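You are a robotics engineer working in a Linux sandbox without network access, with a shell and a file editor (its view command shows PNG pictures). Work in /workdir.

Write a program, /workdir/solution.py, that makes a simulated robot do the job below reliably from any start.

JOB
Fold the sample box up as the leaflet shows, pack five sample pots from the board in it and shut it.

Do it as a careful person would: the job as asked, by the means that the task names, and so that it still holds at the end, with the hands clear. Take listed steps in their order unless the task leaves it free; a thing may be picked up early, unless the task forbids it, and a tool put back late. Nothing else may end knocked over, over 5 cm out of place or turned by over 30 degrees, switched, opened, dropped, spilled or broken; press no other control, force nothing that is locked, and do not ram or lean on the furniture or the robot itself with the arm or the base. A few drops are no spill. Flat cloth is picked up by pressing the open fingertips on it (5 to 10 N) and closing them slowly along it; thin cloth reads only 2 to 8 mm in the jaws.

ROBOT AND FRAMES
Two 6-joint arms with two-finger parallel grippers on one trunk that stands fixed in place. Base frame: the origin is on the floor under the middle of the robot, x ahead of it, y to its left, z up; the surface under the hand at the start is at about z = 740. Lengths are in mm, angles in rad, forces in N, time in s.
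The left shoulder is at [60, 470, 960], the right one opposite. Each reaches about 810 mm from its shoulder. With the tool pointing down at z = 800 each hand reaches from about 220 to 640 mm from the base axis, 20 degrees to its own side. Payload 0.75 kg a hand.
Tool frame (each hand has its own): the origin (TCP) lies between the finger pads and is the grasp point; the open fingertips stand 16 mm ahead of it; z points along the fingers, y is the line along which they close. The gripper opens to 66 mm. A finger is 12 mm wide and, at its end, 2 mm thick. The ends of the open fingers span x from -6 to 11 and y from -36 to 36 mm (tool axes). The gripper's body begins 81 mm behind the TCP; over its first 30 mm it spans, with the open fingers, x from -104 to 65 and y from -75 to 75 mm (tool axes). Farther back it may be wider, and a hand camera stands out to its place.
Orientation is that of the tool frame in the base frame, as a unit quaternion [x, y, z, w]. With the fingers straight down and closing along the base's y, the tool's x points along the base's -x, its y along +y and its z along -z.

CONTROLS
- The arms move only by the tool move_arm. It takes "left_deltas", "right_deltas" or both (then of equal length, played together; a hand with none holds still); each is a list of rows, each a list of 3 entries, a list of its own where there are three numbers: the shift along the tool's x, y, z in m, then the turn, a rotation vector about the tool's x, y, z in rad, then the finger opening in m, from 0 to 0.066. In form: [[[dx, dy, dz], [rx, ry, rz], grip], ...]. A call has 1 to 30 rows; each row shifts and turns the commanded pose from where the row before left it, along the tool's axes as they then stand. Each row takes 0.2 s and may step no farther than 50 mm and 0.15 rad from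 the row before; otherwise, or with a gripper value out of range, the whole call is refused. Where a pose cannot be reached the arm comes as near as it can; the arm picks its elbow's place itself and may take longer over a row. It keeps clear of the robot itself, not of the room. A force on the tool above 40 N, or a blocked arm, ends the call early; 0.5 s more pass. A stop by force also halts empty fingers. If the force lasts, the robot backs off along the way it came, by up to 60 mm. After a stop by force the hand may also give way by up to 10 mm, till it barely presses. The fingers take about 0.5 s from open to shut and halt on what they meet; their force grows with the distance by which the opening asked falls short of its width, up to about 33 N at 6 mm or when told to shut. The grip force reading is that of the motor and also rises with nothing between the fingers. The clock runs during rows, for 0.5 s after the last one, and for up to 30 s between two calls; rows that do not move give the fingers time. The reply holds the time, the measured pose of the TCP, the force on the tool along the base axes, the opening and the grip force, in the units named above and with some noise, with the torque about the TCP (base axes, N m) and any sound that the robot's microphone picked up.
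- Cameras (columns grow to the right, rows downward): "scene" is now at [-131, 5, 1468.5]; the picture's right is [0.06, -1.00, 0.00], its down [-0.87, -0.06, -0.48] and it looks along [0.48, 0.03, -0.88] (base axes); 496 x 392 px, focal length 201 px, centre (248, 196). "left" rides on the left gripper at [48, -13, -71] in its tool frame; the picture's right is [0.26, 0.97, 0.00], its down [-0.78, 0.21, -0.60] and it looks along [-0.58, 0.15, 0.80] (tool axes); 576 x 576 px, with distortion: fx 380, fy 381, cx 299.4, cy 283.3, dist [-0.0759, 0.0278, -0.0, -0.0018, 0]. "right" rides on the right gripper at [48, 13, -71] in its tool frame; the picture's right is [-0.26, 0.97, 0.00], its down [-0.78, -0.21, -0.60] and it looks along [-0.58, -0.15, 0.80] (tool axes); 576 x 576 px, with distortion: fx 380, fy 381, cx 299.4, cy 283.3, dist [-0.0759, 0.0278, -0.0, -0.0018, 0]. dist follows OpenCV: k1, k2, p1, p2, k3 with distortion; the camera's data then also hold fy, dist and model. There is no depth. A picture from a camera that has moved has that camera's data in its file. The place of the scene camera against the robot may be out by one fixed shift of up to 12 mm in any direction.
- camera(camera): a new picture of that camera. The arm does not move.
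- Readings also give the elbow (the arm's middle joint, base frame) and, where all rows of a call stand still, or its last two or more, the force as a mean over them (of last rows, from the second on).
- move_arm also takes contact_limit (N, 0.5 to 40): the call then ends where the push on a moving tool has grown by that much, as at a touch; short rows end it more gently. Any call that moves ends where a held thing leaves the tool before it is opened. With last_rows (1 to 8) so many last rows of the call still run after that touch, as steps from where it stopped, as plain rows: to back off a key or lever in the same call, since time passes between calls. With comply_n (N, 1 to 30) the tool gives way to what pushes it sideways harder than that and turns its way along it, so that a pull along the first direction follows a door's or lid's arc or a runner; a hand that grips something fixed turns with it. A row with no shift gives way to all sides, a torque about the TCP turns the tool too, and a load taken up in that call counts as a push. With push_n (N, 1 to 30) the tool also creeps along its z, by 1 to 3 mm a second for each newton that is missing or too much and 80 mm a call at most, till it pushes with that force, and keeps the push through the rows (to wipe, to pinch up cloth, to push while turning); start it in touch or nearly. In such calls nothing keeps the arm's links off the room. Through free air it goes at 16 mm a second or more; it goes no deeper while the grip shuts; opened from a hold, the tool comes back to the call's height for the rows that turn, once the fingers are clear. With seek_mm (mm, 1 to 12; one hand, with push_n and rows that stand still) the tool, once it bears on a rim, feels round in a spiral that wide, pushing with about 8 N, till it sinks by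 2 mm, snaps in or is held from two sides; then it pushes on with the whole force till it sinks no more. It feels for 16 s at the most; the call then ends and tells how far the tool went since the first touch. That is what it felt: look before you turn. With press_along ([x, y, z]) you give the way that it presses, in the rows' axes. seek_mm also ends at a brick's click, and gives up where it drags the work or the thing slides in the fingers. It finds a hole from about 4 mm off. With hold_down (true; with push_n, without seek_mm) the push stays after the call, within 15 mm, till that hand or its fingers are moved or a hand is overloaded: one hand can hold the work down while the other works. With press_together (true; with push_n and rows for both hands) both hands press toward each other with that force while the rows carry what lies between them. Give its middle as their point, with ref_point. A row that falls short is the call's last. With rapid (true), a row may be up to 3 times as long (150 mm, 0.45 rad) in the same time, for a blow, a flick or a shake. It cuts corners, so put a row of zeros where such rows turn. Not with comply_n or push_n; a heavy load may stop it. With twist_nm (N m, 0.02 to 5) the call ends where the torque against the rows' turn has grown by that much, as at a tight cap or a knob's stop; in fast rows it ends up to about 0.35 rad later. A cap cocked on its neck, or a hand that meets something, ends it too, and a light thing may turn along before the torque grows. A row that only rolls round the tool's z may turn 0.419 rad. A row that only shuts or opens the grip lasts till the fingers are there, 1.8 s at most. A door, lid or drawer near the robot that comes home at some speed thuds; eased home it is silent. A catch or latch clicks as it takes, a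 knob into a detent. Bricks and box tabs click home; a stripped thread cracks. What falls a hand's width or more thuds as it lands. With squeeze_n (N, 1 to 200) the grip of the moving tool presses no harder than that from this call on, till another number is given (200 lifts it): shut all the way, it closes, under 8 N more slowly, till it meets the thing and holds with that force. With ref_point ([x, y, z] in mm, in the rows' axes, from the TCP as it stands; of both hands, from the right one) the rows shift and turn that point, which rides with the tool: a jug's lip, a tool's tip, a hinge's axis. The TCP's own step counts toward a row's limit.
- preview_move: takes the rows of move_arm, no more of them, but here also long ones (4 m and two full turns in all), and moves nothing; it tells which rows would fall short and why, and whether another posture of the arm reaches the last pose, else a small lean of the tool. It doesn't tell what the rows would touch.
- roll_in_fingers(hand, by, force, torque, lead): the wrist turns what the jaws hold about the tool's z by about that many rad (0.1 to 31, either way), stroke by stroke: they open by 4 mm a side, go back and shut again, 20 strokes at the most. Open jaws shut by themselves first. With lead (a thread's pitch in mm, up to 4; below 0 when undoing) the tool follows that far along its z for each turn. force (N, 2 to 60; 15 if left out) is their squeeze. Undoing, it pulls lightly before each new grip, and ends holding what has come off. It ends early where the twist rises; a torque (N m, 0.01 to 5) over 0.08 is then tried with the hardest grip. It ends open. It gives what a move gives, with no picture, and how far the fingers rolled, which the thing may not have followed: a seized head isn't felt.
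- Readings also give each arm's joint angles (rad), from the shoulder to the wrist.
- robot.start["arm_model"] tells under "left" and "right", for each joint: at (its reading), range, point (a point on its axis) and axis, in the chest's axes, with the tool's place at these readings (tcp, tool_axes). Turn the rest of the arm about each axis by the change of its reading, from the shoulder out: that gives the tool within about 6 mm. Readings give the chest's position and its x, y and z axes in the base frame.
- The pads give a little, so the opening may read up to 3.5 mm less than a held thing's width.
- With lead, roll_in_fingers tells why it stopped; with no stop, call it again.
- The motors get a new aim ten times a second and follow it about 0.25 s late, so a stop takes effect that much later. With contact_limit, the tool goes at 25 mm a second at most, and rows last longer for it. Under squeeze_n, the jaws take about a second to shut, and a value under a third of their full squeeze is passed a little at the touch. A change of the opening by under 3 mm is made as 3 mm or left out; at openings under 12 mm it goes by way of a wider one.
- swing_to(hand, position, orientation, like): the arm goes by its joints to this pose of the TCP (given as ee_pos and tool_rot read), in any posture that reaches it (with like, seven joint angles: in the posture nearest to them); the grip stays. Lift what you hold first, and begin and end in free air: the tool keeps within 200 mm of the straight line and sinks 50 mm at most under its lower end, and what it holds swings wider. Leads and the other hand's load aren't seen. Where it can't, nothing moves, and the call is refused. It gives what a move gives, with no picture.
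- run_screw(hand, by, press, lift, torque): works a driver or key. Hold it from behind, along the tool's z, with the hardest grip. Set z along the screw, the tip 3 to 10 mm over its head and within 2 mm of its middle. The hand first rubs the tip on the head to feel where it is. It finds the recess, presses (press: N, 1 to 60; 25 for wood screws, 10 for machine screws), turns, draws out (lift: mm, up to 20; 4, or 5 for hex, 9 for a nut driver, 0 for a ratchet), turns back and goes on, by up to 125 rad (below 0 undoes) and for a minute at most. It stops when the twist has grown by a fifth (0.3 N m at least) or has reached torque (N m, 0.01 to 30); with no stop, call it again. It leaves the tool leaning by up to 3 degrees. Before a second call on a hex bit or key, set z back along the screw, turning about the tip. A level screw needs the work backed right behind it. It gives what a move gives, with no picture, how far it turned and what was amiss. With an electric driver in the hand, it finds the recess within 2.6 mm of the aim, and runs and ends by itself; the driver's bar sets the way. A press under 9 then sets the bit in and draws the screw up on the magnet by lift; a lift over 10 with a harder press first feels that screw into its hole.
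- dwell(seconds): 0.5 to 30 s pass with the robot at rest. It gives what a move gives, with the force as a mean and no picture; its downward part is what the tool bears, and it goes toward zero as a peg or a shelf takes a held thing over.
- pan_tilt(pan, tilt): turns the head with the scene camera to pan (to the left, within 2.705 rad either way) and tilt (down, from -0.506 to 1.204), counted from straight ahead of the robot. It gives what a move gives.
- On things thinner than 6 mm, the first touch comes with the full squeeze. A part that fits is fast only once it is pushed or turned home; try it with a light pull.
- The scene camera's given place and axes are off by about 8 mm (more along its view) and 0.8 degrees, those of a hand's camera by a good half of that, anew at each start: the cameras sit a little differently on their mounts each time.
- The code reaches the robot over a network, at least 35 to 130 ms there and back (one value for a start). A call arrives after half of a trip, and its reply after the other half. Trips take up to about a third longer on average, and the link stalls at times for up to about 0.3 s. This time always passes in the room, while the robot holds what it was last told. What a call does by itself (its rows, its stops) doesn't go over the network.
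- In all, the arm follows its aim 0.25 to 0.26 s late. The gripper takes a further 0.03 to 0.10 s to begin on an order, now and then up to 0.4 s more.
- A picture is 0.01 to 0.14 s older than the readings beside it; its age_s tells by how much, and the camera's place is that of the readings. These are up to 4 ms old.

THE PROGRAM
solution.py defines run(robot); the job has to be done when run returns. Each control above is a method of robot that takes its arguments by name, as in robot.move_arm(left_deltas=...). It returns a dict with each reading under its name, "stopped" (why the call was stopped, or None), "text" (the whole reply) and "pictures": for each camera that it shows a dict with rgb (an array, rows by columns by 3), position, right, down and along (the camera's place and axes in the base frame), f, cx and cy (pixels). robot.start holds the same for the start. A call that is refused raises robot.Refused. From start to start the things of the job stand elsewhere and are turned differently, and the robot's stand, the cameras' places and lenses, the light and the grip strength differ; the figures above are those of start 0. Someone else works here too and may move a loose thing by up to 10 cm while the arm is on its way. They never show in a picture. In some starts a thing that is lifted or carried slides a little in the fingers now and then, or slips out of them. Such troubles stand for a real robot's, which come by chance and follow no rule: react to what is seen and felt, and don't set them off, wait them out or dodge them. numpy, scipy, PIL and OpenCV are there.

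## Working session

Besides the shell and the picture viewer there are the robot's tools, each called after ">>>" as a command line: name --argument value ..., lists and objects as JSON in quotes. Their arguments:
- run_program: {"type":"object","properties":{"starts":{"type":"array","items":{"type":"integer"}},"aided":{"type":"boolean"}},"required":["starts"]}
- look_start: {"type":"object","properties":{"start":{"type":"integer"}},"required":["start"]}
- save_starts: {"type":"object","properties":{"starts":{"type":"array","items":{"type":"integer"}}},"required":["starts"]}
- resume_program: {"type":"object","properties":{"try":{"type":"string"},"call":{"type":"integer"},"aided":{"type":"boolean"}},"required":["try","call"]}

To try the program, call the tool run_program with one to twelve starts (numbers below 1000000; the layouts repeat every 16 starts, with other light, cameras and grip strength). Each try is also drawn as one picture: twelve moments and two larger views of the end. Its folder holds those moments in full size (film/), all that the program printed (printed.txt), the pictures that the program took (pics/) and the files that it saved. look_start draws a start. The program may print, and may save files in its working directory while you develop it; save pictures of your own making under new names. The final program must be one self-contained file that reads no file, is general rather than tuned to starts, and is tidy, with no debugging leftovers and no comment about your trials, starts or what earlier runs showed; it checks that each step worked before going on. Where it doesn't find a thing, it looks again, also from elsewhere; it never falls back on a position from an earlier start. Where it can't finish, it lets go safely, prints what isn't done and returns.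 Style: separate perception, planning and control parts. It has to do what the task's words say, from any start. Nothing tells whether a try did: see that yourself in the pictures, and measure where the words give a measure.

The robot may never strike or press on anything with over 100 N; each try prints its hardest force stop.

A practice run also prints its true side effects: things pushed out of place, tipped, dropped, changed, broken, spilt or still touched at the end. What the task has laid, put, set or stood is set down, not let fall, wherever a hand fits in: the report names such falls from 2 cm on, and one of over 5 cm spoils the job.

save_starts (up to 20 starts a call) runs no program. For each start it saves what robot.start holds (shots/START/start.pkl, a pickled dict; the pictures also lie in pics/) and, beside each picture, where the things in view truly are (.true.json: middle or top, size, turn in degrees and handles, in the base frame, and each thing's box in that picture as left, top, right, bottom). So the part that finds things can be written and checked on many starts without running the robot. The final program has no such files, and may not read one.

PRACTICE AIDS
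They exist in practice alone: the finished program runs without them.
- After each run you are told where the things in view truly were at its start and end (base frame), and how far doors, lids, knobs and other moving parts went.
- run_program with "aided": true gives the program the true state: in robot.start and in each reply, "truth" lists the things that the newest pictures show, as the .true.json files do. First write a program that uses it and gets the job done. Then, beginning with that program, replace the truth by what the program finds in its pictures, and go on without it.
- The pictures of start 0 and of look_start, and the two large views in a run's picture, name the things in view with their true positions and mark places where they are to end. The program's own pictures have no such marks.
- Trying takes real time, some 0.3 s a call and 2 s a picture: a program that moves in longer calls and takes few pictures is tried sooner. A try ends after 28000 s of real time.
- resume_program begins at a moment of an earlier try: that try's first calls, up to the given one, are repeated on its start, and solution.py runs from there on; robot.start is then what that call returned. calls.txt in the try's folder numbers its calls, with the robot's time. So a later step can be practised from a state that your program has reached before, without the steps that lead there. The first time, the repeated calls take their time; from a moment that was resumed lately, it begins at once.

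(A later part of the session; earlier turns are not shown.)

>>> run_program --starts '[133,139,141,142,136,131,140,143,128,134,137,130]'

```text
start 133: the program ran to its end; ended at 1592 s after 675 calls; force stops 0; side effects: none; picture: runs/121_start133/film.png
truly, at the start (base frame, mm): sample box middle [301.0, 221.0, 741.0], turned 27.0 degrees; sample pot middle [240.0, -67.0, 761.0], turned 65.0 degrees; sample box inside top [300.0, 223.0, 743.0], turned 27.0 degrees; sample pot middle [318.0, -219.0, 761.0], turned -3.0 degrees; sample pot middle [370.0, -144.0, 761.0], turned 14.0 degrees; sample pot middle [331.0, -69.0, 761.0], turned 48.0 degrees; sample pot middle [279.0, -143.0, 761.0], turned 31.0 degrees; sample box front wall middle [345.0, 133.0, 741.0], turned to -0.0 degrees (shut 90.0, open 0.0); sample box wall top middle [358.0, 108.0, 741.0], turned to -0.0 degrees (shut 90.0, open 0.0); sample box right front ear middle [458.0, 189.0, 741.0], turned to -0.0 degrees (shut 90.0, open 0.0); sample box inner wall middle [370.0, 84.0, 741.0], turned to -0.0 degrees (shut 90.0, open 0.0); sample box right side middle [413.0, 278.0, 741.0], turned to 0.0 degrees (shut 90.0, open 0.0); sample box left front ear middle [234.0, 75.0, 741.0], turned to -0.0 degrees (shut 90.0, open 0.0); sample box back wall middle [256.0, 309.0, 741.0], turned to -0.0 degrees (shut 90.0, open 0.0); sample box right back ear middle [368.0, 366.0, 741.0], turned to 0.0 degrees (shut 90.0, open 0.0); sample box left side middle [188.0, 164.0, 741.0], turned to 0.0 degrees (shut 90.0, open 0.0)
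truly, at the end (base frame, mm): sample box middle [415.0, 102.0, 741.0], turned -25.0 degrees
truly, parts that move: sample box front wall turns from 90 (shut) to 0 (open) degrees: -0 at the start, -0.1 to 90.6 on the way, 89.5 at the end; sample box wall top turns from 90 (shut) to 0 (open) degrees: -0 at the start, -0 to 97.9 on the way, 81.1 at the end; sample box right front ear turns from 90 (shut) to 0 (open) degrees: -0 at the start, -18.8 to 148.3 on the way, 89.6 at the end; sample box inner wall turns from 90 (shut) to 0 (open) degrees: -0 at the start, -0.2 to 109.4 on the way, 98 at the end; sample box right side turns from 90 (shut) to 0 (open) degrees: 0 at the start, 0 to 144.6 on the way, 89.7 at the end; sample box left front ear turns from 90 (shut) to 0 (open) degrees: -0 at the start, -12 to 143.1 on the way, 89.6 at the end; sample box back wall turns from 90 (shut) to 0 (open) degrees: -0 at the start, -0.8 to 90.5 on the way, 88.5 at the end; sample box right back ear turns from 90 (shut) to 0 (open) degrees: 0 at the start, -19.1 to 143.5 on the way, 89.5 at the end

start 139: the program ran to its end; ended at 1666 s after 704 calls; force stops 0; side effects: none; picture: runs/121_start139/film.png
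truly, at the start (base frame, mm): sample box middle [327.0, 128.0, 741.0], turned -80.0 degrees; sample pot middle [309.0, -106.0, 761.0], turned 85.0 degrees; sample box inside top [329.0, 129.0, 743.0], turned -80.0 degrees; sample pot middle [311.0, -197.0, 761.0], turned 68.0 degrees; sample pot middle [235.0, -159.0, 761.0], turned 102.0 degrees; sample pot middle [387.0, -235.0, 761.0], turned 34.0 degrees; sample pot middle [385.0, -144.0, 761.0], turned 51.0 degrees; sample box right side middle [349.0, 4.0, 741.0], turned to 0.0 degrees (shut 90.0, open 0.0); sample box back wall middle [424.0, 146.0, 741.0], turned to -0.0 degrees (shut 90.0, open 0.0); sample box front wall middle [230.0, 111.0, 741.0], turned to -0.0 degrees (shut 90.0, open 0.0); sample box right back ear middle [446.0, 22.0, 741.0], turned to 0.0 degrees (shut 90.0, open 0.0); sample box right front ear middle [251.0, -13.0, 741.0], turned to -0.0 degrees (shut 90.0, open 0.0); sample box left side middle [305.0, 253.0, 741.0], turned to 0.0 degrees (shut 90.0, open 0.0); sample box lid middle [516.0, 162.0, 741.0], turned to 0.0 degrees (shut 90.0, open 0.0); sample box left back ear middle [401.0, 270.0, 741.0], turned to 0.0 degrees (shut 90.0, open 0.0); board middle [329.0, -161.0, 744.0], turned 64.0 degrees
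truly, at the end (base frame, mm): sample box middle [400.0, 102.0, 741.0], turned 4.0 degrees; work light switch middle [200.0, -823.0, 1104.0], turned to -10.0 degrees (shut -10.0, open 10.0); work light swivel middle [200.0, -850.0, 1198.0], turned to -70.0 degrees (shut -90.0, open 90.0); box leaflet middle [562.0, 531.0, 873.0], turned -85.0 degrees; board middle [328.0, -162.0, 744.0], turned 63.0 degrees
truly, parts that move: sample box right side turns from 90 (shut) to 0 (open) degrees: 0 at the start, 0 to 141 on the way, 89.4 at the end; sample box back wall turns from 90 (shut) to 0 (open) degrees: -0 at the start, -0.9 to 90.6 on the way, 87.6 at the end; sample box front wall turns from 90 (shut) to 0 (open) degrees: -0 at the start, -0.1 to 90.6 on the way, 89.5 at the end; sample box right back ear turns from 90 (shut) to 0 (open) degrees: 0 at the start, -10.6 to 148.5 on the way, 89.5 at the end; sample box right front ear turns from 90 (shut) to 0 (open) degrees: -0 at the start, -10.4 to 135.7 on the way, 89.6 at the end; sample box left side turns from 90 (shut) to 0 (open) degrees: 0 at the start, 0 to 146.5 on the way, 89.4 at the end; sample box lid turns from 90 (shut) to 0 (open) degrees: 0 at the start, -0.1 to 93.7 on the way, 93.7 at the end; sample box left back ear turns from 90 (shut) to 0 (open) degrees: 0 at the start, -24 to 145.3 on the way, 89.4 at the end

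start 141: the program ran to its end; ended at 1597 s after 667 calls; force stops 0; side effects: none; picture: runs/121_start141/film.png
truly, at the start (base frame, mm): sample box middle [304.0, 292.0, 741.0], turned -96.0 degrees; sample pot middle [363.0, -121.0, 761.0], turned 157.0 degrees; sample box inside top [306.0, 292.0, 743.0], turned -96.0 degrees; sample pot middle [325.0, -196.0, 761.0], turned -169.0 degrees; sample pot middle [402.0, -45.0, 761.0], turned 123.0 degrees; sample pot middle [311.0, -46.0, 761.0], turned 140.0 degrees; sample pot middle [273.0, -122.0, 761.0], turned 174.0 degrees; board middle [328.0, -103.0, 744.0], turned 153.0 degrees; sample box back wall middle [402.0, 282.0, 741.0], turned to -0.0 degrees (shut 90.0, open 0.0); sample box right back ear middle [388.0, 157.0, 741.0], turned to 0.0 degrees (shut 90.0, open 0.0); sample box right side middle [291.0, 167.0, 741.0], turned to 0.0 degrees (shut 90.0, open 0.0); sample box lid middle [495.0, 272.0, 741.0], turned to -0.0 degrees (shut 90.0, open 0.0); sample box right lid wing middle [486.0, 157.0, 741.0], turned to 0.0 degrees (shut 90.0, open 0.0); sample box front wall middle [206.0, 303.0, 741.0], turned to -0.0 degrees (shut 90.0, open 0.0); sample box left back ear middle [415.0, 407.0, 741.0], turned to 0.0 degrees (shut 90.0, open 0.0); sample box left side middle [317.0, 418.0, 741.0], turned to 0.0 degrees (shut 90.0, open 0.0)
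truly, at the end (base frame, mm): sample box inside top [310.0, 157.0, 743.0], turned 1.0 degrees; box leaflet middle [557.0, 623.0, 873.0], turned -98.0 degrees
truly, parts that move: sample box back wall turns from 90 (shut) to 0 (open) degrees: -0 at the start, -0.9 to 90.5 on the way, 89.6 at the end; sample box right back ear turns from 90 (shut) to 0 (open) degrees: 0 at the start, -17.5 to 139.4 on the way, 89.6 at the end; sample box right side turns from 90 (shut) to 0 (open) degrees: 0 at the start, 0 to 144 on the way, 89.2 at the end; sample box lid turns from 90 (shut) to 0 (open) degrees: -0 at the start, -0.3 to 91.5 on the way, 91.5 at the end; sample box right lid wing turns from 90 (shut) to 0 (open) degrees: 0 at the start, 0 to 171 on the way, 90.7 at the end; sample box front wall turns from 90 (shut) to 0 (open) degrees: -0 at the start, -0.1 to 90.7 on the way, 89.5 at the end; sample box left back ear turns from 90 (shut) to 0 (open) degrees: 0 at the start, -24.8 to 146.8 on the way, 89.6 at the end; sample box left side turns from 90 (shut) to 0 (open) degrees: 0 at the start, 0 to 146.8 on the way, 89.7 at the end

start 142: the program ran to its end; ended at 1768 s after 738 calls; force stops 1, the hardest at 40 N; side effects: none; picture: runs/121_start142/film.png
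truly, at the start (base frame, mm): sample box middle [338.0, 290.0, 741.0], turned -123.0 degrees; sample pot middle [368.0, -85.0, 761.0], turned -78.0 degrees; sample box inside top [340.0, 289.0, 743.0], turned -123.0 degrees; sample pot middle [421.0, -158.0, 761.0], turned -61.0 degrees; sample pot middle [452.0, -73.0, 761.0], turned -44.0 degrees; sample pot middle [284.0, -97.0, 761.0], turned -112.0 degrees; sample pot middle [337.0, -170.0, 761.0], turned -95.0 degrees; sample box back wall middle [421.0, 235.0, 741.0], turned to -0.0 degrees (shut 90.0, open 0.0); sample box right back ear middle [351.0, 130.0, 741.0], turned to 0.0 degrees (shut 90.0, open 0.0); board middle [374.0, -125.0, 744.0], turned -82.0 degrees; sample box right side middle [269.0, 184.0, 741.0], turned to 0.0 degrees (shut 90.0, open 0.0); sample box lid middle [499.0, 184.0, 741.0], turned to 0.0 degrees (shut 90.0, open 0.0); sample box right lid wing middle [438.0, 85.0, 741.0], turned to 0.0 degrees (shut 90.0, open 0.0); sample box front wall middle [256.0, 344.0, 741.0], turned to -0.0 degrees (shut 90.0, open 0.0); sample box left back ear middle [490.0, 341.0, 741.0], turned to 0.0 degrees (shut 90.0, open 0.0); sample box left side middle [408.0, 395.0, 741.0], turned to 0.0 degrees (shut 90.0, open 0.0)
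truly, at the end (base frame, mm): sample box middle [304.0, 133.0, 741.0], turned -2.0 degrees
truly, parts that move: sample box back wall turns from 90 (shut) to 0 (open) degrees: -0 at the start, -0.6 to 90.5 on the way, 87.4 at the end; sample box right back ear turns from 90 (shut) to 0 (open) degrees: 0 at the start, -14.2 to 144.8 on the way, 89.4 at the end; sample box right side turns from 90 (shut) to 0 (open) degrees: 0 at the start, 0 to 142.7 on the way, 89.8 at the end; sample box lid turns from 90 (shut) to 0 (open) degrees: 0 at the start, -0.2 to 92.3 on the way, 92.3 at the end; sample box right lid wing turns from 90 (shut) to 0 (open) degrees: 0 at the start, 0 to 168.5 on the way, 91 at the end; sample box front wall turns from 90 (shut) to 0 (open) degrees: -0 at the start, -0.1 to 90.6 on the way, 89.5 at the end; sample box left back ear turns from 90 (shut) to 0 (open) degrees: 0 at the start, -21.3 to 145.2 on the way, 89.4 at the end; sample box left side turns from 90 (shut) to 0 (open) degrees: 0 at the start, 0 to 145.5 on the way, 89.3 at the end

start 136: the program ran to its end; ended at 1611 s after 696 calls; force stops 2, the hardest at 40 N; side effects: none; picture: runs/121_start136/film.png
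truly, at the start (base frame, mm): sample box middle [294.0, 197.0, 741.0], turned -63.0 degrees; sample pot middle [339.0, -145.0, 761.0], turned -89.0 degrees; sample box inside top [296.0, 197.0, 743.0], turned -63.0 degrees; sample pot middle [490.0, -148.0, 761.0], turned -38.0 degrees; sample pot middle [417.0, -192.0, 761.0], turned -72.0 degrees; sample pot middle [412.0, -101.0, 761.0], turned -55.0 degrees; sample pot middle [485.0, -57.0, 761.0], turned -21.0 degrees; sample box right front ear middle [261.0, 39.0, 741.0], turned to -0.0 degrees (shut 90.0, open 0.0); sample box front wall middle [206.0, 153.0, 741.0], turned to -0.0 degrees (shut 90.0, open 0.0); sample box right side middle [351.0, 84.0, 741.0], turned to 0.0 degrees (shut 90.0, open 0.0); sample box wall top middle [181.0, 140.0, 741.0], turned to -0.0 degrees (shut 90.0, open 0.0); board middle [433.0, -136.0, 744.0], turned -59.0 degrees; sample box right back ear middle [439.0, 128.0, 741.0], turned to 0.0 degrees (shut 90.0, open 0.0); sample box back wall middle [383.0, 241.0, 741.0], turned to -0.0 degrees (shut 90.0, open 0.0); sample box left front ear middle [149.0, 265.0, 741.0], turned to -0.0 degrees (shut 90.0, open 0.0); sample box left side middle [238.0, 310.0, 741.0], turned to 0.0 degrees (shut 90.0, open 0.0)
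truly, at the end (base frame, mm): sample box middle [372.0, 109.0, 741.0], turned -21.0 degrees
truly, parts that move: sample box right front ear turns from 90 (shut) to 0 (open) degrees: -0 at the start, -11.8 to 142.6 on the way, 89.6 at the end; sample box front wall turns from 90 (shut) to 0 (open) degrees: -0 at the start, -0.1 to 90.8 on the way, 89.5 at the end; sample box right side turns from 90 (shut) to 0 (open) degrees: 0 at the start, 0 to 141.8 on the way, 89.2 at the end; sample box wall top turns from 90 (shut) to 0 (open) degrees: -0 at the start, -0 to 98.4 on the way, 82.5 at the end; sample box right back ear turns from 90 (shut) to 0 (open) degrees: 0 at the start, -12 to 149.1 on the way, 89.6 at the end; sample box back wall turns from 90 (shut) to 0 (open) degrees: -0 at the start, -0.6 to 90.6 on the way, 90 at the end; sample box left front ear turns from 90 (shut) to 0 (open) degrees: -0 at the start, -19.2 to 140.9 on the way, 89.6 at the end; sample box left side turns from 90 (shut) to 0 (open) degrees: 0 at the start, 0 to 144.8 on the way, 89.2 at the end

start 131: the program ran to its end; ended at 1490 s after 629 calls; force stops 0; side effects: none; picture: runs/121_start131/film.png
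truly, at the start (base frame, mm): sample box middle [341.0, 211.0, 741.0], turned -88.0 degrees; sample pot middle [330.0, -129.0, 761.0], turned 37.0 degrees; sample box inside top [342.0, 211.0, 743.0], turned -88.0 degrees; sample pot middle [283.0, -58.0, 761.0], turned 71.0 degrees; sample pot middle [373.0, -50.0, 761.0], turned 54.0 degrees; sample pot middle [377.0, -200.0, 761.0], turned 3.0 degrees; sample pot middle [420.0, -121.0, 761.0], turned 20.0 degrees; board middle [363.0, -107.0, 744.0], turned 33.0 degrees; sample box right front ear middle [244.0, 82.0, 741.0], turned to -0.0 degrees (shut 90.0, open 0.0); sample box right side middle [344.0, 85.0, 741.0], turned to 0.0 degrees (shut 90.0, open 0.0); sample box front wall middle [242.0, 208.0, 741.0], turned to -0.0 degrees (shut 90.0, open 0.0); sample box wall top middle [214.0, 208.0, 741.0], turned to -0.0 degrees (shut 90.0, open 0.0); sample box right back ear middle [442.0, 88.0, 741.0], turned to 0.0 degrees (shut 90.0, open 0.0); sample box inner wall middle [187.0, 207.0, 741.0], turned to -0.0 degrees (shut 90.0, open 0.0); sample box back wall middle [439.0, 214.0, 741.0], turned to -0.0 degrees (shut 90.0, open 0.0); sample box right lid wing middle [539.0, 101.0, 741.0], turned to 0.0 degrees (shut 90.0, open 0.0)
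truly, at the end (base frame, mm): sample box middle [325.0, 134.0, 741.0], turned -16.0 degrees
truly, parts that move: sample box right front ear turns from 90 (shut) to 0 (open) degrees: -0 at the start, -17.9 to 129.7 on the way, 89.6 at the end; sample box right side turns from 90 (shut) to 0 (open) degrees: 0 at the start, 0 to 144.2 on the way, 89.3 at the end; sample box front wall turns from 90 (shut) to 0 (open) degrees: -0 at the start, -0.2 to 90.9 on the way, 89.5 at the end; sample box wall top turns from 90 (shut) to 0 (open) degrees: -0 at the start, -0 to 98.2 on the way, 81.6 at the end; sample box right back ear turns from 90 (shut) to 0 (open) degrees: 0 at the start, -18.2 to 150.2 on the way, 89.6 at the end; sample box inner wall turns from 90 (shut) to 0 (open) degrees: -0 at the start, -0.2 to 109.2 on the way, 97.5 at the end; sample box back wall turns from 90 (shut) to 0 (open) degrees: -0 at the start, -0.8 to 90.6 on the way, 89.9 at the end; sample box right lid wing turns from 90 (shut) to 0 (open) degrees: 0 at the start, 0 to 170.6 on the way, 90.2 at the end

start 140: the program ran to its end; ended at 1487 s after 633 calls; force stops 0; side effects: none; picture: runs/121_start140/film.png
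truly, at the start (base frame, mm): sample box middle [336.0, 203.0, 741.0], turned -102.0 degrees; sample pot middle [415.0, -126.0, 761.0], turned 168.0 degrees; sample box inside top [337.0, 203.0, 743.0], turned -102.0 degrees; sample pot middle [552.0, -64.0, 761.0], turned 117.0 degrees; sample pot middle [462.0, -55.0, 761.0], turned 134.0 degrees; sample pot middle [458.0, -205.0, 761.0], turned -175.0 degrees; sample pot middle [505.0, -135.0, 761.0], turned 151.0 degrees; sample box right side middle [310.0, 80.0, 741.0], turned to 0.0 degrees (shut 90.0, open 0.0); sample box right back ear middle [407.0, 60.0, 741.0], turned to 0.0 degrees (shut 90.0, open 0.0); sample box back wall middle [432.0, 184.0, 741.0], turned to -0.0 degrees (shut 90.0, open 0.0); sample box right front ear middle [213.0, 100.0, 741.0], turned to -0.0 degrees (shut 90.0, open 0.0); sample box front wall middle [239.0, 223.0, 741.0], turned to -0.0 degrees (shut 90.0, open 0.0); sample box wall top middle [212.0, 229.0, 741.0], turned to -0.0 degrees (shut 90.0, open 0.0); sample box right lid wing middle [504.0, 51.0, 741.0], turned to 0.0 degrees (shut 90.0, open 0.0); sample box lid middle [524.0, 165.0, 741.0], turned to -0.0 degrees (shut 90.0, open 0.0); sample box left side middle [361.0, 327.0, 741.0], turned to 0.0 degrees (shut 90.0, open 0.0)
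truly, at the end (base frame, mm): sample box inside top [346.0, 130.0, 743.0], turned -32.0 degrees; work light swivel middle [250.0, -800.0, 1198.0], turned to -70.0 degrees (shut -90.0, open 90.0); work light head middle [251.0, -800.0, 1293.0], turned to 35.0 degrees (shut -45.0, open 45.0)
truly, parts that move: sample box right side turns from 90 (shut) to 0 (open) degrees: 0 at the start, 0 to 144.6 on the way, 89.4 at the end; sample box right back ear turns from 90 (shut) to 0 (open) degrees: 0 at the start, -19 to 151.9 on the way, 89.5 at the end; sample box back wall turns from 90 (shut) to 0 (open) degrees: -0 at the start, -0.8 to 90.6 on the way, 88.5 at the end; sample box right front ear turns from 90 (shut) to 0 (open) degrees: -0 at the start, -18.7 to 135.4 on the way, 89.6 at the end; sample box front wall turns from 90 (shut) to 0 (open) degrees: -0 at the start, -0.1 to 90.8 on the way, 89.4 at the end; sample box wall top turns from 90 (shut) to 0 (open) degrees: -0 at the start, -0 to 97.8 on the way, 82.9 at the end; sample box right lid wing turns from 90 (shut) to 0 (open) degrees: 0 at the start, 0 to 172 on the way, 100.9 at the end; sample box lid turns from 90 (shut) to 0 (open) degrees: -0 at the start, -0 to 93 on the way, 93 at the end

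start 143: the program ran to its end; ended at 1624 s after 682 calls; force stops 0; side effects: none; picture: runs/121_start143/film.png
truly, at the start (base frame, mm): sample box middle [381.0, 261.0, 741.0], turned -51.0 degrees; sample pot middle [469.0, -88.0, 761.0], turned 134.0 degrees; sample box inside top [382.0, 262.0, 743.0], turned -51.0 degrees; sample pot middle [513.0, -167.0, 761.0], turned 151.0 degrees; sample pot middle [423.0, -159.0, 761.0], turned 168.0 degrees; sample pot middle [467.0, -238.0, 761.0], turned -175.0 degrees; sample pot middle [559.0, -95.0, 761.0], turned 117.0 degrees; sample box wall top middle [282.0, 181.0, 741.0], turned to -0.0 degrees (shut 90.0, open 0.0); sample box front wall middle [304.0, 199.0, 741.0], turned to -0.0 degrees (shut 90.0, open 0.0); sample box inner wall middle [261.0, 164.0, 741.0], turned to -0.0 degrees (shut 90.0, open 0.0); sample box right front ear middle [382.0, 100.0, 741.0], turned to -0.0 degrees (shut 90.0, open 0.0); board middle [479.0, -145.0, 744.0], turned 147.0 degrees; sample box right side middle [460.0, 162.0, 741.0], turned to 0.0 degrees (shut 90.0, open 0.0); sample box left front ear middle [224.0, 296.0, 741.0], turned to -0.0 degrees (shut 90.0, open 0.0); sample box left side middle [302.0, 359.0, 741.0], turned to 0.0 degrees (shut 90.0, open 0.0); sample box back wall middle [458.0, 322.0, 741.0], turned to -0.0 degrees (shut 90.0, open 0.0)
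truly, at the end (base frame, mm): sample box middle [371.0, 118.0, 741.0], turned -18.0 degrees
truly, parts that move: sample box wall top turns from 90 (shut) to 0 (open) degrees: -0 at the start, -0 to 98 on the way, 80.7 at the end; sample box front wall turns from 90 (shut) to 0 (open) degrees: -0 at the start, -0.3 to 90.8 on the way, 89.5 at the end; sample box inner wall turns from 90 (shut) to 0 (open) degrees: -0 at the start, -2 to 109.2 on the way, 98.4 at the end; sample box right front ear turns from 90 (shut) to 0 (open) degrees: -0 at the start, -21.4 to 138.1 on the way, 89.6 at the end; sample box right side turns from 90 (shut) to 0 (open) degrees: 0 at the start, 0 to 145.7 on the way, 89.2 at the end; sample box left front ear turns from 90 (shut) to 0 (open) degrees: -0 at the start, -23.1 to 144.5 on the way, 89.6 at the end; sample box left side turns from 90 (shut) to 0 (open) degrees: 0 at the start, 0 to 146.3 on the way, 89.2 at the end; sample box back wall turns from 90 (shut) to 0 (open) degrees: -0 at the start, -0.8 to 90.6 on the way, 88.3 at the end

start 128: the program ran to its end; ended at 1649 s after 675 calls; force stops 0; side effects: none; picture: runs/121_start128/film.png
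truly, at the start (base frame, mm): sample box middle [409.0, 206.0, 741.0], turned -19.0 degrees; sample pot middle [424.0, -297.0, 761.0], turned -157.0 degrees; sample box inside top [409.0, 208.0, 743.0], turned -19.0 degrees; sample pot middle [445.0, -215.0, 761.0], turned 169.0 degrees; sample pot middle [357.0, -236.0, 761.0], turned -174.0 degrees; sample pot middle [467.0, -133.0, 761.0], turned 135.0 degrees; sample pot middle [378.0, -154.0, 761.0], turned 152.0 degrees; sample box front wall middle [377.0, 112.0, 741.0], turned to -0.0 degrees (shut 90.0, open 0.0); sample box wall top middle [369.0, 86.0, 741.0], turned to -0.0 degrees (shut 90.0, open 0.0); sample box inner wall middle [360.0, 60.0, 741.0], turned to -0.0 degrees (shut 90.0, open 0.0); sample box left front ear middle [258.0, 151.0, 741.0], turned to -0.0 degrees (shut 90.0, open 0.0); sample box left side middle [289.0, 246.0, 741.0], turned to 0.0 degrees (shut 90.0, open 0.0); board middle [406.0, -205.0, 744.0], turned 165.0 degrees; sample box right front ear middle [497.0, 71.0, 741.0], turned to -0.0 degrees (shut 90.0, open 0.0); sample box right side middle [529.0, 166.0, 741.0], turned to 0.0 degrees (shut 90.0, open 0.0); sample box back wall middle [440.0, 300.0, 741.0], turned to -0.0 degrees (shut 90.0, open 0.0)
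truly, at the end (base frame, mm): sample box inside top [339.0, 128.0, 743.0], turned -38.0 degrees; board middle [407.0, -205.0, 744.0], turned 165.0 degrees
truly, parts that move: sample box front wall turns from 90 (shut) to 0 (open) degrees: -0 at the start, -0.1 to 90.8 on the way, 89.5 at the end; sample box wall top turns from 90 (shut) to 0 (open) degrees: -0 at the start, -0 to 98.4 on the way, 82.2 at the end; sample box inner wall turns from 90 (shut) to 0 (open) degrees: -0 at the start, -2.7 to 109.8 on the way, 96.9 at the end; sample box left front ear turns from 90 (shut) to 0 (open) degrees: -0 at the start, -14.5 to 150 on the way, 89.6 at the end; sample box left side turns from 90 (shut) to 0 (open) degrees: 0 at the start, 0 to 143 on the way, 89.4 at the end; sample box right front ear turns from 90 (shut) to 0 (open) degrees: -0 at the start, -11.4 to 148.8 on the way, 89.6 at the end; sample box right side turns from 90 (shut) to 0 (open) degrees: 0 at the start, 0 to 141.5 on the way, 89.4 at the end; sample box back wall turns from 90 (shut) to 0 (open) degrees: -0 at the start, -0.5 to 90.6 on the way, 88.6 at the end

start 134: the program ran to its end; ended at 1433 s after 628 calls; force stops 1, the hardest at 40 N; side effects: none; picture: runs/121_start134/film.png
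truly, at the start (base frame, mm): sample box middle [370.0, 233.0, 741.0], turned -65.0 degrees; sample pot middle [491.0, -49.0, 761.0], turned -165.0 degrees; sample box inside top [371.0, 233.0, 743.0], turned -65.0 degrees; sample pot middle [404.0, -22.0, 761.0], turned 178.0 degrees; sample pot middle [506.0, -132.0, 761.0], turned -131.0 degrees; sample pot middle [420.0, -105.0, 761.0], turned -148.0 degrees; sample pot middle [475.0, 35.0, 761.0], turned 161.0 degrees; board middle [451.0, -56.0, 744.0], turned -169.0 degrees; sample box back wall middle [459.0, 275.0, 741.0], turned to -0.0 degrees (shut 90.0, open 0.0); sample box right front ear middle [333.0, 76.0, 741.0], turned to -0.0 degrees (shut 90.0, open 0.0); sample box left side middle [316.0, 347.0, 741.0], turned to 0.0 degrees (shut 90.0, open 0.0); sample box right side middle [424.0, 118.0, 741.0], turned to 0.0 degrees (shut 90.0, open 0.0); sample box left back ear middle [405.0, 388.0, 741.0], turned to 0.0 degrees (shut 90.0, open 0.0); sample box front wall middle [280.0, 190.0, 741.0], turned to -0.0 degrees (shut 90.0, open 0.0); sample box right back ear middle [512.0, 161.0, 741.0], turned to 0.0 degrees (shut 90.0, open 0.0); sample box lid middle [543.0, 315.0, 741.0], turned to -0.0 degrees (shut 90.0, open 0.0)
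truly, at the end (base frame, mm): 
truly, parts that move: sample box back wall turns from 90 (shut) to 0 (open) degrees: -0 at the start, -0.8 to 90.5 on the way, 87.5 at the end; sample box right front ear turns from 90 (shut) to 0 (open) degrees: -0 at the start, -21.2 to 140.6 on the way, 89.6 at the end; sample box left side turns from 90 (shut) to 0 (open) degrees: 0 at the start, 0 to 148.2 on the way, 89.4 at the end; sample box right side turns from 90 (shut) to 0 (open) degrees: 0 at the start, 0 to 145.6 on the way, 89.4 at the end; sample box left back ear turns from 90 (shut) to 0 (open) degrees: 0 at the start, -27.8 to 147.7 on the way, 89.4 at the end; sample box front wall turns from 90 (shut) to 0 (open) degrees: -0 at the start, -0.1 to 90.7 on the way, 89.4 at the end; sample box right back ear turns from 90 (shut) to 0 (open) degrees: 0 at the start, -21.5 to 143 on the way, 89.4 at the end; sample box lid turns from 90 (shut) to 0 (open) degrees: -0 at the start, -0.1 to 93.2 on the way, 93.2 at the end

start 137: the program ran to its end; ended at 1431 s after 609 calls; force stops 0; side effects: none; picture: runs/121_start137/film.png
truly, at the start (base frame, mm): sample box middle [344.0, 172.0, 741.0], turned -68.0 degrees; sample pot middle [455.0, -207.0, 761.0], turned -122.0 degrees; sample box inside top [346.0, 172.0, 743.0], turned -68.0 degrees; sample pot middle [426.0, -127.0, 761.0], turned -156.0 degrees; sample pot middle [397.0, -47.0, 761.0], turned 170.0 degrees; sample pot middle [336.0, -115.0, 761.0], turned -173.0 degrees; sample pot middle [365.0, -194.0, 761.0], turned -139.0 degrees; board middle [388.0, -141.0, 744.0], turned -160.0 degrees; sample box front wall middle [253.0, 135.0, 741.0], turned to -0.0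 degrees (shut 90.0, open 0.0); sample box right side middle [391.0, 55.0, 741.0], turned to 0.0 degrees (shut 90.0, open 0.0); sample box wall top middle [227.0, 125.0, 741.0], turned to -0.0 degrees (shut 90.0, open 0.0); sample box right front ear middle [298.0, 18.0, 741.0], turned to -0.0 degrees (shut 90.0, open 0.0); sample box inner wall middle [201.0, 115.0, 741.0], turned to -0.0 degrees (shut 90.0, open 0.0); sample box back wall middle [436.0, 208.0, 741.0], turned to -0.0 degrees (shut 90.0, open 0.0); sample box left side middle [298.0, 289.0, 741.0], turned to 0.0 degrees (shut 90.0, open 0.0); sample box right back ear middle [482.0, 91.0, 741.0], turned to 0.0 degrees (shut 90.0, open 0.0)
truly, at the end (base frame, mm): 
truly, parts that move: sample box front wall turns from 90 (shut) to 0 (open) degrees: -0 at the start, -0.1 to 90.8 on the way, 89.4 at the end; sample box right side turns from 90 (shut) to 0 (open) degrees: 0 at the start, 0 to 144.4 on the way, 89.3 at the end; sample box wall top turns from 90 (shut) to 0 (open) degrees: -0 at the start, -0 to 98.1 on the way, 83.6 at the end; sample box right front ear turns from 90 (shut) to 0 (open) degrees: -0 at the start, -18.3 to 141.8 on the way, 89.6 at the end; sample box inner wall turns from 90 (shut) to 0 (open) degrees: -0 at the start, -0.2 to 109.6 on the way, 95.5 at the end; sample box back wall turns from 90 (shut) to 0 (open) degrees: -0 at the start, -0.7 to 90.6 on the way, 87.3 at the end; sample box left side turns from 90 (shut) to 0 (open) degrees: 0 at the start, 0 to 143.4 on the way, 89.4 at the end; sample box right back ear turns from 90 (shut) to 0 (open) degrees: 0 at the start, -18.6 to 151.2 on the way, 89.4 at the end

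start 130: the program ran to its end; ended at 1757 s after 741 calls; force stops 1, the hardest at 40 N; side effects: none; picture: runs/121_start130/film.png
truly, at the start (base frame, mm): sample box middle [295.0, 113.0, 741.0], turned -119.0 degrees; sample pot middle [453.0, -335.0, 761.0], turned -144.0 degrees; sample box inside top [297.0, 113.0, 743.0], turned -119.0 degrees; sample pot middle [458.0, -165.0, 761.0], turned 148.0 degrees; sample pot middle [374.0, -290.0, 761.0], turned -161.0 degrees; sample pot middle [455.0, -250.0, 761.0], turned -178.0 degrees; sample pot middle [377.0, -205.0, 761.0], turned 165.0 degrees; sample box back wall middle [381.0, 65.0, 741.0], turned to -0.0 degrees (shut 90.0, open 0.0); sample box right back ear middle [319.0, -44.0, 741.0], turned to 0.0 degrees (shut 90.0, open 0.0); sample box right lid wing middle [408.0, -83.0, 741.0], turned to 0.0 degrees (shut 90.0, open 0.0); sample box lid middle [463.0, 19.0, 741.0], turned to 0.0 degrees (shut 90.0, open 0.0); sample box right side middle [233.0, 4.0, 741.0], turned to 0.0 degrees (shut 90.0, open 0.0); board middle [415.0, -249.0, 744.0], turned 178.0 degrees; sample box left back ear middle [443.0, 175.0, 741.0], turned to 0.0 degrees (shut 90.0, open 0.0); sample box lid flap middle [540.0, -25.0, 741.0], turned to 0.0 degrees (shut 90.0, open 0.0); sample box left lid wing middle [522.0, 118.0, 741.0], turned to 0.0 degrees (shut 90.0, open 0.0)
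truly, at the end (base frame, mm): sample box middle [343.0, 8.0, 741.0], turned -11.0 degrees; board middle [415.0, -249.0, 744.0], turned 178.0 degrees; box leaflet middle [566.0, 495.0, 873.0], turned -96.0 degrees
truly, parts that move: sample box back wall turns from 90 (shut) to 0 (open) degrees: -0 at the start, -0.7 to 90.6 on the way, 87.4 at the end; sample box right back ear turns from 90 (shut) to 0 (open) degrees: 0 at the start, -16.9 to 141.1 on the way, 89.4 at the end; sample box right lid wing turns from 90 (shut) to 0 (open) degrees: 0 at the start, 0 to 171 on the way, 100.7 at the end; sample box lid turns from 90 (shut) to 0 (open) degrees: 0 at the start, -0.1 to 92 on the way, 91.9 at the end; sample box right side turns from 90 (shut) to 0 (open) degrees: 0 at the start, 0 to 143.7 on the way, 89.3 at the end; sample box left back ear turns from 90 (shut) to 0 (open) degrees: 0 at the start, -18.2 to 143.2 on the way, 89.4 at the end; sample box lid flap turns from 90 (shut) to 0 (open) degrees: 0 at the start, 0 to 115.3 on the way, 87.7 at the end; sample box left lid wing turns from 90 (shut) to 0 (open) degrees: 0 at the start, 0 to 172 on the way, 88.1 at the end
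```

```bash
cd /workdir && for d in runs/121_start*; do echo "== $d"; cat $d/printed.txt; done; cat tmp/ends.py; python tmp/ends.py 121
```

```text
== runs/121_start128
== runs/121_start130
== runs/121_start131
== runs/121_start133
== runs/121_start134
== runs/121_start136
== runs/121_start137
== runs/121_start139
== runs/121_start140
== runs/121_start141
== runs/121_start142
== runs/121_start143
import sys,glob,cv2,numpy as np,os
tiles=[]
for d in sorted(glob.glob(f'runs/{sys.argv[1]}_*')):
    pics=sorted(glob.glob(d+'/pics/*.png'),key=lambda p:int(os.path.basename(p).split('_')[0]))
    sc=[i for i,p in enumerate(pics) if 'scene' in p][-1]
    pair=[cv2.resize(cv2.imread(pics[i])[40:-40,40:-40],(260,260),interpolation=cv2.INTER_AREA) for i in (sc-1,-1)]
    t=np.hstack(pair);cv2.putText(t,d.split('start')[1],(4,20),0,.7,(0,0,255),2);tiles.append(t)
while len(tiles)%3: tiles.append(0*tiles[0])
cv2.imwrite('tmp/a.png',np.vstack([np.hstack(tiles[i:i+3]) for i in range(0,len(tiles),3)]))
```

View /workdir/tmp/a.png

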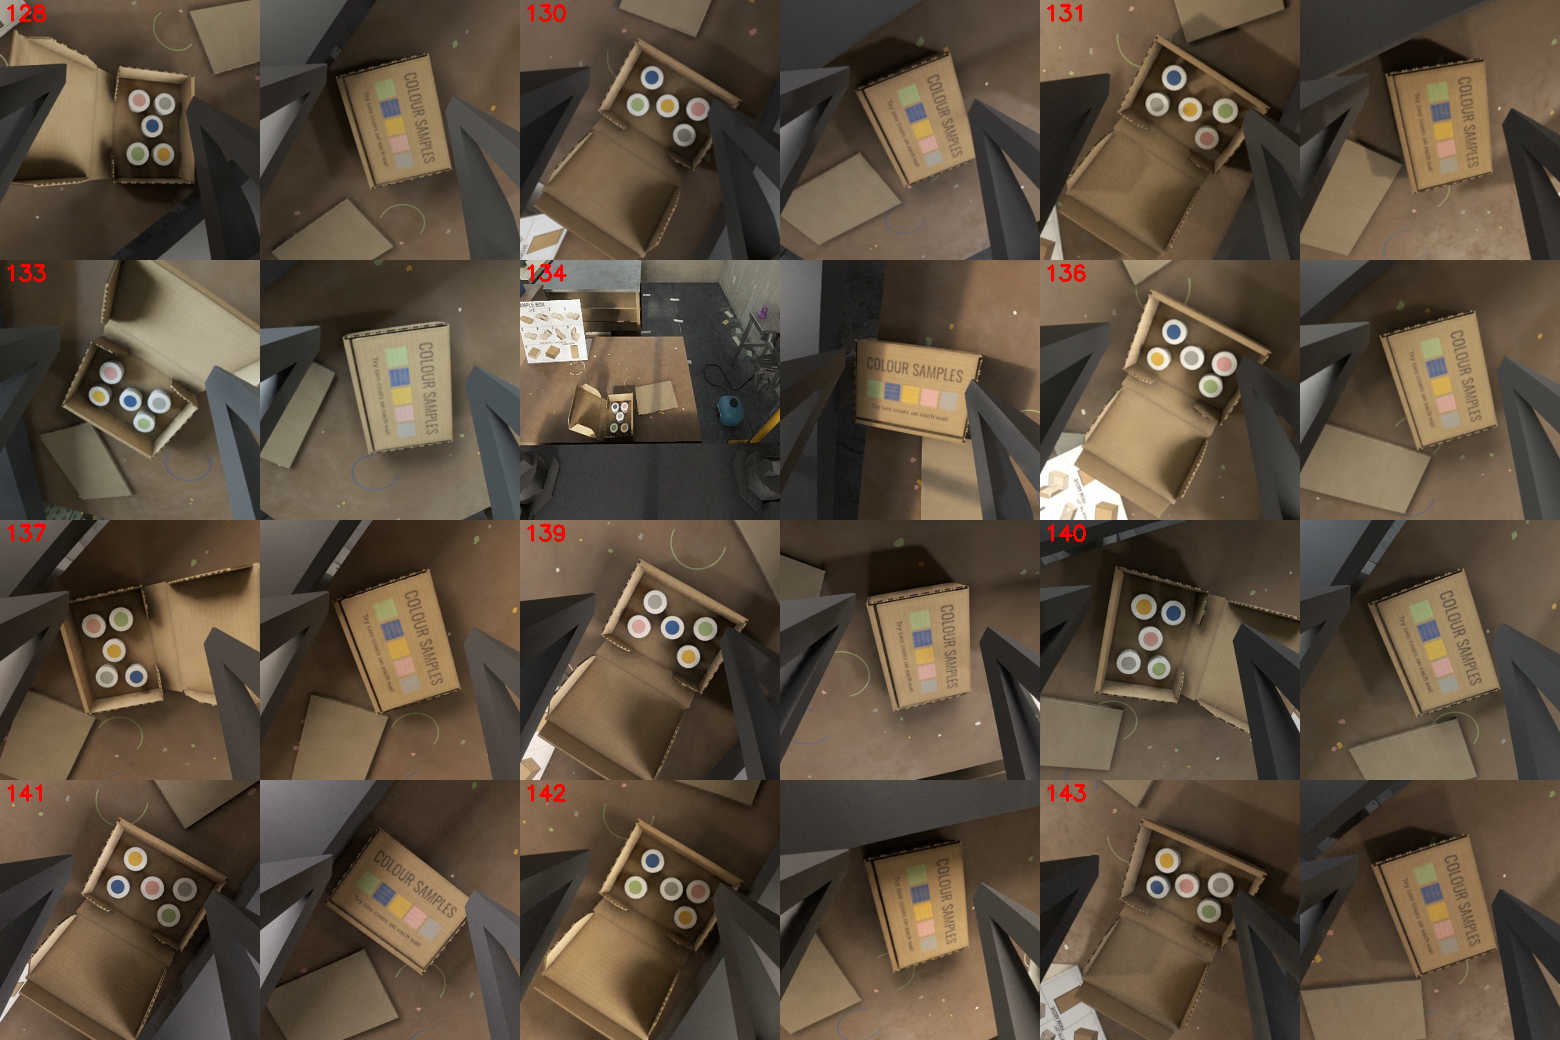

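```bash
cd /workdir && cp solution.py tmp/final_v20_validated.py && sed -n 1,330p src/e_job.py
```

```text
# ======================================================================================================================
# The job: looking after the world
# ======================================================================================================================

WELL_SEEN, SEEN, FEW_EDGES, MOVED = 0.6, 0.45, 60, 15.0


class Astray(Trouble):
    """A thing is not where it was; nothing has been touched."""


class NoPot(Astray):
    """There is no pot where one was seen."""


class Bench:
    """Keeps the picture of the world up to date, and moves the hands about in it."""

    def __init__(self, robot):
        self.rig, self.world, self.false_alarm = Rig(robot), None, False

    def travel(self, hand, joints, grip, laden=False):
        rig = self.rig
        route = plan_travel(hand, rig.joints(hand), joints, max(grip, rig.gap(hand)), self.world,
                            rig.balls(OTHER[hand]), laden)
        if not rig.follow_joints(hand, route, grip, carrying=laden):
            raise Trouble(f'the {hand} arm was stopped on its way: {rig.reading["stopped"]}')

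    def park(self, hand):
        if np.abs(self.rig.joints(hand) - park_joints(hand))[:3].max() > 0.1:
            self.travel(hand, park_joints(hand), self.rig.servo[hand].grip)

    def reach(self, hand, stroke, laden=False):
        """Travels to where a stroke begins."""
        joints = solve_arm(hand, stroke.tcp[0] - self.rig.calibration[hand].shift, stroke.rot[0])
        self.travel(hand, joints, stroke.grip[0], laden)
        self.rig.regain_step(hand)

    def withdraw(self, hand):
        """Wherever a hand is at work, it opens a little and draws back along its fingers."""
        rig = self.rig
        now, gap = rig.pose(hand), rig.gap(hand)
        if now.tip[0, 2] < TABLE_Z + 180 and now.rot[0, 2, 2] < 0:
            gaps = np.minimum(gap + np.array([3, 6, 10, 14, 18]), FULL_GAP)
            opened = replace(now[[0] * 5], gap=gaps, grip=gaps).shifted(vectors(0, 0, [0, 1, 2, 3, 4]))
            away = opened + opened.onward(80 * unit(Z - now.rot[0, :, 2]), 12)
            rig.follow(hand, away[:max(1, np.argmin(np.r_[rig.within_reach(hand, away), False]))])
        rig.regain_step(hand)

    def view(self, hand, points, distance, taken=()):
        rig = self.rig
        joints = plan_view(hand, rig.calibration[hand].seat, points, distance, self.world, rig.balls(OTHER[hand]),
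                           rig.joints(hand), taken)
        if joints is None:
            raise Trouble(f'the {hand} camera cannot be brought over the place')
        self.travel(hand, joints, FULL_GAP)
        return rig.picture(hand)

    def survey(self):
        """Finds all things, and calibrates arms and cameras on the flat blank, which must lie still meanwhile."""
        rig = self.rig
        for hand in HANDS:
            rig.regain_step(hand)
            rig.follow_joints(hand, park_joints(hand)[None], FULL_GAP)
        for pan in (None, None, 0.25, -0.2, 0.0):
            if pan is not None:
                rig.call('pan_tilt', pan=pan, tilt=1.05)
            rig.forget_calibration()
            scene = rig.picture('scene')
            blank = find_blank(scene)
            self.world = blank and find_world(scene, blank.box)
            if self.world and self.calibrate_on(blank, scene):
                scene = rig.picture('scene')
                box, share = fit_box(scene, blank.box, ())
                self.note('survey', share, apart(box, blank.box))
                self.world = find_world(scene, blank.box)
                if self.world and share > SEEN and apart(box, blank.box) < 5:
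                    return
        raise Trouble('the blank and the board are not to be found')

    def calibrate_on(self, blank, scene):
        views = [scene]
        for hand in HANDS:
            taken = []
            for distance in (330, 260, 260, 300):
                view = self.view(hand, blank.box.rim(50), distance, taken)
                if not taken:
                    find_mount(view)
                taken.append(view)
                if match_view(view, blank, self.world.fixtures()) > WELL_SEEN:
                    views.append(view)
                    calibrate(views, blank)
            self.park(hand)
            self.note('views', len(views))
            if sum(view.camera == hand for view in views) < 3:
                return False
        return True

    def sight(self, view, box, reach=0, sweep=0, in_doubt=(), held=()):
        screens = [*self.world.screens(), *held]
        return find_box(view, box, screens, reach, sweep, in_doubt) if reach else fit_box(view, box, screens)

    def look(self, in_doubt=(), guesses=({},)):
        """Finds the box anew, and the angles of the panels in doubt, or else which guess at its angles is the best.

        Gives the last view and the box as seen in it."""
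        def seek(view, reach, sweep):
            found = [self.sight(view, self.world.box.bent(angles), reach, sweep, in_doubt) for angles in guesses]
            return *max(found, key=lambda entry: entry[1]), np.array([share for _, share in found])

        hand = min(HANDS, key=lambda hand: np.linalg.norm(SHOULDER[hand] - self.world.box.frame.origin))
        taken, sights, votes = [], [], 0
        self.park(OTHER[hand])
        while len(sights) < (3 if in_doubt or len(guesses) > 1 else 1):
            missed = len(taken) - len(sights)
            if missed > 3:
                raise Trouble('the box is not to be seen as it should be')
            if missed % 2 and not sights:
                self.park(hand)
                box, share, _ = seek(self.rig.picture('scene'), 130 * (missed + 1) / 2, 60 * missed)
                self.world = self.world.at(box.place) if share > SEEN else self.world
            taken.append(self.view(hand, self.world.box.rim(50), 350, taken))
            box, share, shares = seek(taken[-1], 54, 24)
            if share > WELL_SEEN - 0.04 * missed:
                sights.append((taken[-1], box))
                self.world, votes = self.world.at(box.place), votes + shares
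        angles = find_angles(sights, self.world.screens(), in_doubt)
        self.world = self.world.bent({**guesses[np.argmax(votes)], **angles})
        return sights[-1]

    def pots_in_box(self, view):
        frame = self.world.box.frame
        feet = find_pots(view, frame.origin[:2], (100, 100), CARD)
        return [frame.into(foot)[:2] for foot in feet if self.world.in_box(foot)]

    def loose_pots(self, view, middle, reach):
        """The pots outside the box that the view shows near a place, but for those that the box itself would hide."""
        feet = [self.world.foot(x, y) for x, y, _ in find_pots(view, middle, reach, CARD * 2, 0.5)
                if self.world.may_stand(x, y)]
        eye, panels = view.frame().origin, self.world.box.solids().values()
        return [foot for foot in feet if not any(panel.hides(eye, foot + POT_HEIGHT * Z) for panel in panels)]

    def watch_board(self):
        """Finds the loose pots and their board anew, if the scene shows that they have moved."""
        for hand in HANDS:
            self.park(hand)
        scene, known = self.rig.picture('scene'), self.world.pots
        pots = self.loose_pots(scene, *SEARCHED)[:len(known)]
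        if known and len(pots) == len(known) and cdist(pots, known).min(1).max() > MOVED / 2:
            self.world.board = refind_board(scene, self.world.board)
            self.world.pots = [self.world.foot(x, y) for x, y, _ in pots]
            self.note('BOARD', self.world.board, cdist(pots, known).min(1))

    def take_stock(self, false_pots=()):
        """Finds the pots anew: in the box, then in the scene, then with the hands' cameras from all over the table."""
        def add(view, middle, reach):
            for foot in self.loose_pots(view, middle, reach):
                new = all(np.linalg.norm(foot - other) > POT_RADIUS for other in [*self.world.pots, *false_pots])
                if new and len(self.world.pots) + len(self.world.packed) < POT_COUNT:
                    self.world.pots.append(foot)

        packed = self.pots_in_box(self.look()[0])
        self.world = replace(self.world, pots=[], packed=packed)
        for hand in HANDS:
            self.park(hand)
        scene = self.rig.picture('scene')
        self.world.board = refind_board(scene, self.world.board)
        add(scene, *SEARCHED)
        for x, y in [self.world.board[:2], self.world.box.place[:2], *grid((330, 560), (-200, 50, 300, 520))]:
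            if len(self.world.pots) + len(self.world.packed) >= POT_COUNT:
                break
            hand = 'left' if y > 0 else 'right'
            self.park(OTHER[hand])
            add(self.view(hand, vectors(*(grid((-90, 90), (-90, 90)) + (x, y)).T, TABLE_Z), 350), (x, y), (190, 190))
        self.note('stock', len(self.world.pots), len(self.world.packed))


# ======================================================================================================================
# The job: the steps
# ======================================================================================================================

SETTING_TIME, LID_BLOCKED, HARD_PUSH, HELD_UP = 6.0, 7.5, 18.0, 8.0
ONE_CARD, DOUBLE_WALL, JAMMED, POT_HELD = (1.0, 6.0), (6.5, 17.0), 22.0, (32.0, 46.0)


class Hands(Bench):
    """Does single steps as they were planned, and feels whether they work."""

    def placed(self, plan):
        frame = self.world.box.frame @ plan.way.frame
        return {name: stroke.placed(frame) for name, stroke in plan.way.strokes.items()}

    def confirm(self, hand, held=()):
        """From where the hand is, and past what it holds, sees that the box is still there, and just where."""
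        view = self.rig.picture(hand)
        if len(Sighting(view, BoxShape(self.world.box), [*self.world.screens(), *held]).visible()) < FEW_EDGES:
            return
        box, share = self.sight(view, self.world.box, held=held)
        if share < WELL_SEEN:
            sought = self.sight(view, self.world.box, 40, 16, held=held)
            box, share = max((box, share), sought, key=lambda found: found[1])
        excused, self.false_alarm = self.false_alarm, False
        if share >= SEEN and apart(box, self.world.box) < 2 * MOVED:
            self.world = self.world.at(box.place)
        elif not excused:
            raise Astray('the box is not where it was')

    def begin(self, plan, first='descend'):
        """Brings the hands to their work, and gives the strokes for where the box is then seen to be."""
        rig, other = self.rig, OTHER[plan.hand]
        self.park(other)
        self.reach(plan.hand, self.placed(plan)[first])
        if plan.hold:
            self.reach(other, plan.hold.shifted(70 * Z))
        self.confirm(plan.hand)
        if plan.hold:
            rig.move(other, plan.hold.shifted(70 * Z).onward(-58 * Z, 20))
            rig.press(other, plan.hold, 20)
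        return self.placed(plan)

    def let_go(self, plan):
        if plan.hold:
            self.rig.move(OTHER[plan.hand], plan.hold + plan.hold.onward(70 * Z, 15))
            self.park(OTHER[plan.hand])

    def expect(self, hand, least, most, complaint):
        self.note(complaint[:14], self.rig.gap(hand))
        if not least <= self.rig.gap(hand) <= most:
            raise Trouble(complaint)

    def level(self, plan, strokes):
        """Seats one fingertip after the other; gives the strokes, turned by as much as the hand was out of level."""
        rig, hand = self.rig, plan.hand
        axis, levelled, bias = (self.world.box.frame @ plan.way.frame).rot[:, 1], strokes, 0.0
        rig.move(hand, strokes['descend'])
        for _ in range(3):
            rig.press(hand, levelled['outer seat'], SEAT_PUSH)
            before, bias = bias, -rig.touch(hand, levelled['inner seat']) / SEAT_LEVER
            self.note('seat', np.degrees(bias))
            levelled = {name: stroke.turned(from_rotvec(bias * axis)) for name, stroke in strokes.items()}
            if abs(np.degrees(bias - before)) < SEAT_ROCK / 2:
                return levelled
        raise Trouble('the fingers do not come to stand level')

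    def pump(self, plan, pinch, rock, ease):
        """Rocks from where the fingers have come to stand; tells whether they still had the edge at the end."""
        rig, hand, crease = self.rig, plan.hand, self.world.box.frame @ plan.way.frame
        rig.move(hand, pinch, squeeze_n=8)
        gap, inward = rig.gap(hand), crease.rot[:, 0]
        wider = np.clip(gap - pinch.gap[-1], -8, 8)
        slid = inward * ((rig.locate(hand, pinch.widened(wider)) - pinch.tip[-1]) @ inward)
        rig.move(hand, rock.widened(wider).shifted(slid).pushing(rock.force + firming(hand, crease)), squeeze_n=10)
        rig.wait(1.5)
        held = rig.gap(hand) > gap - 4.8
        self.note('rock', wider, rig.gap(hand) - gap, crease.into(SHOULDER[hand])[0].round(), rig.force(hand)[2])
        rig.move(hand, ease.widened(wider).shifted(slid))
        return held

    def prise(self, plan, strokes, angle):
        """Lifts a flap off the table, from the angle that it has. A lift is done again if the edge seems to slip."""
        lifts = sum(name.startswith('pinch') for name in strokes)
        for number in range(np.searchsorted([*FLAP_LIFTS[1:], FLAP_LIFTS[-1] + 14], angle + 3), lifts):
            for _ in range(1 if number else 3):
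                if self.pump(plan, *(strokes[f'{name} {number}'] for name in ('pinch', 'rock', 'ease'))):
                    break

    def fold_flap(self, plan, step):
        rig, hand = self.rig, plan.hand
        strokes = self.level(plan, self.begin(plan))
        self.prise(plan, strokes, self.world.box.angles[step.panels[0]])
        rig.move(hand, strokes['fork'])
        rig.move(hand, strokes['shut'], squeeze_n=25)
        self.expect(hand, *ONE_CARD, 'the flap is not between the fingers')
        rig.move(hand, strokes['fold'])
        rig.wait(SETTING_TIME)
        self.expect(hand, *ONE_CARD, 'the flap has left the fingers')
        rig.move(hand, strokes['return'])
        if 'crease' in strokes:
            rig.move(hand, strokes['part'])
            rig.press(hand, strokes['anchor'], 18)
            rig.move(hand, strokes['crease'], squeeze_n=25)
            rig.wait(SETTING_TIME)
            self.note('peak')
        rig.move(hand, strokes['leave'])

    def fold_ear(self, plan, step):
        rig, hand = self.rig, plan.hand
        strokes = self.begin(plan)
        angle = self.world.box.angles[step.panels[0]]
        first = int(np.searchsorted([end - 25 for _, _, end, _ in EAR_SWEEPS[:-1]], angle))
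        for sweep in range(first, len(EAR_SWEEPS)):
            if sweep == first:
                rig.move(hand, strokes[f'anchor {sweep}'][[0] * 3].shifted(vectors(0, 0, [75, 45, 15])))
            rig.press(hand, strokes[f'anchor {sweep}'], 16)
            rig.move(hand, strokes[f'sweep {sweep}'], squeeze_n=20)
            rig.wait(SETTING_TIME / (len(EAR_SWEEPS) - sweep))
            self.expect(hand, ONE_CARD[0], JAMMED, 'the ear has not come along')
            back, excess = strokes[f'return {sweep}'], np.clip(rig.force(hand)[2] - HARD_PUSH, 0, 10)
            self.note('excess', rig.force(hand)[2])
            rig.move(hand, back.pushing(back.force + excess * Z))

    def fold_wall(self, plan, step):
        rig, hand = self.rig, plan.hand
        strokes = self.begin(plan)
        rig.move(hand, strokes['descend'] + strokes['hold'], squeeze_n=25)
        self.expect(hand, *ONE_CARD, 'the wall is not between the fingers')
        rig.move(hand, strokes['leave'])

    def fold_front(self, plan, step):
        """Goes on from where the three panels of the front wall stand."""
        rig, hand = self.rig, plan.hand
        wall, top, inner = (self.world.box.angles[name] for name in FRONT[:3])
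        flat = wall < 25 and top == 0
        strokes = self.begin(plan, 'descend' if flat else 'enter')
        if flat:
            strokes = self.level(plan, strokes)
            self.prise(plan, strokes, inner)
            rig.move(hand, strokes['stand'])
            rig.wait(SETTING_TIME / 2)
            self.note('stood')
        rig.move(hand, strokes['sink' if flat else 'enter'])
        if top == 0:
            rig.move(hand, strokes['clamp'], squeeze_n=200)
            self.expect(hand, *ONE_CARD, 'the inner wall is not between the fingers')
            rig.move(hand, strokes['twist'])
            rig.wait(SETTING_TIME)
            self.expect(hand, ONE_CARD[0], DOUBLE_WALL[0], 'the inner wall has left the fingers')
            self.world = self.world.bent({'wall top': rest_angle(90)})
```

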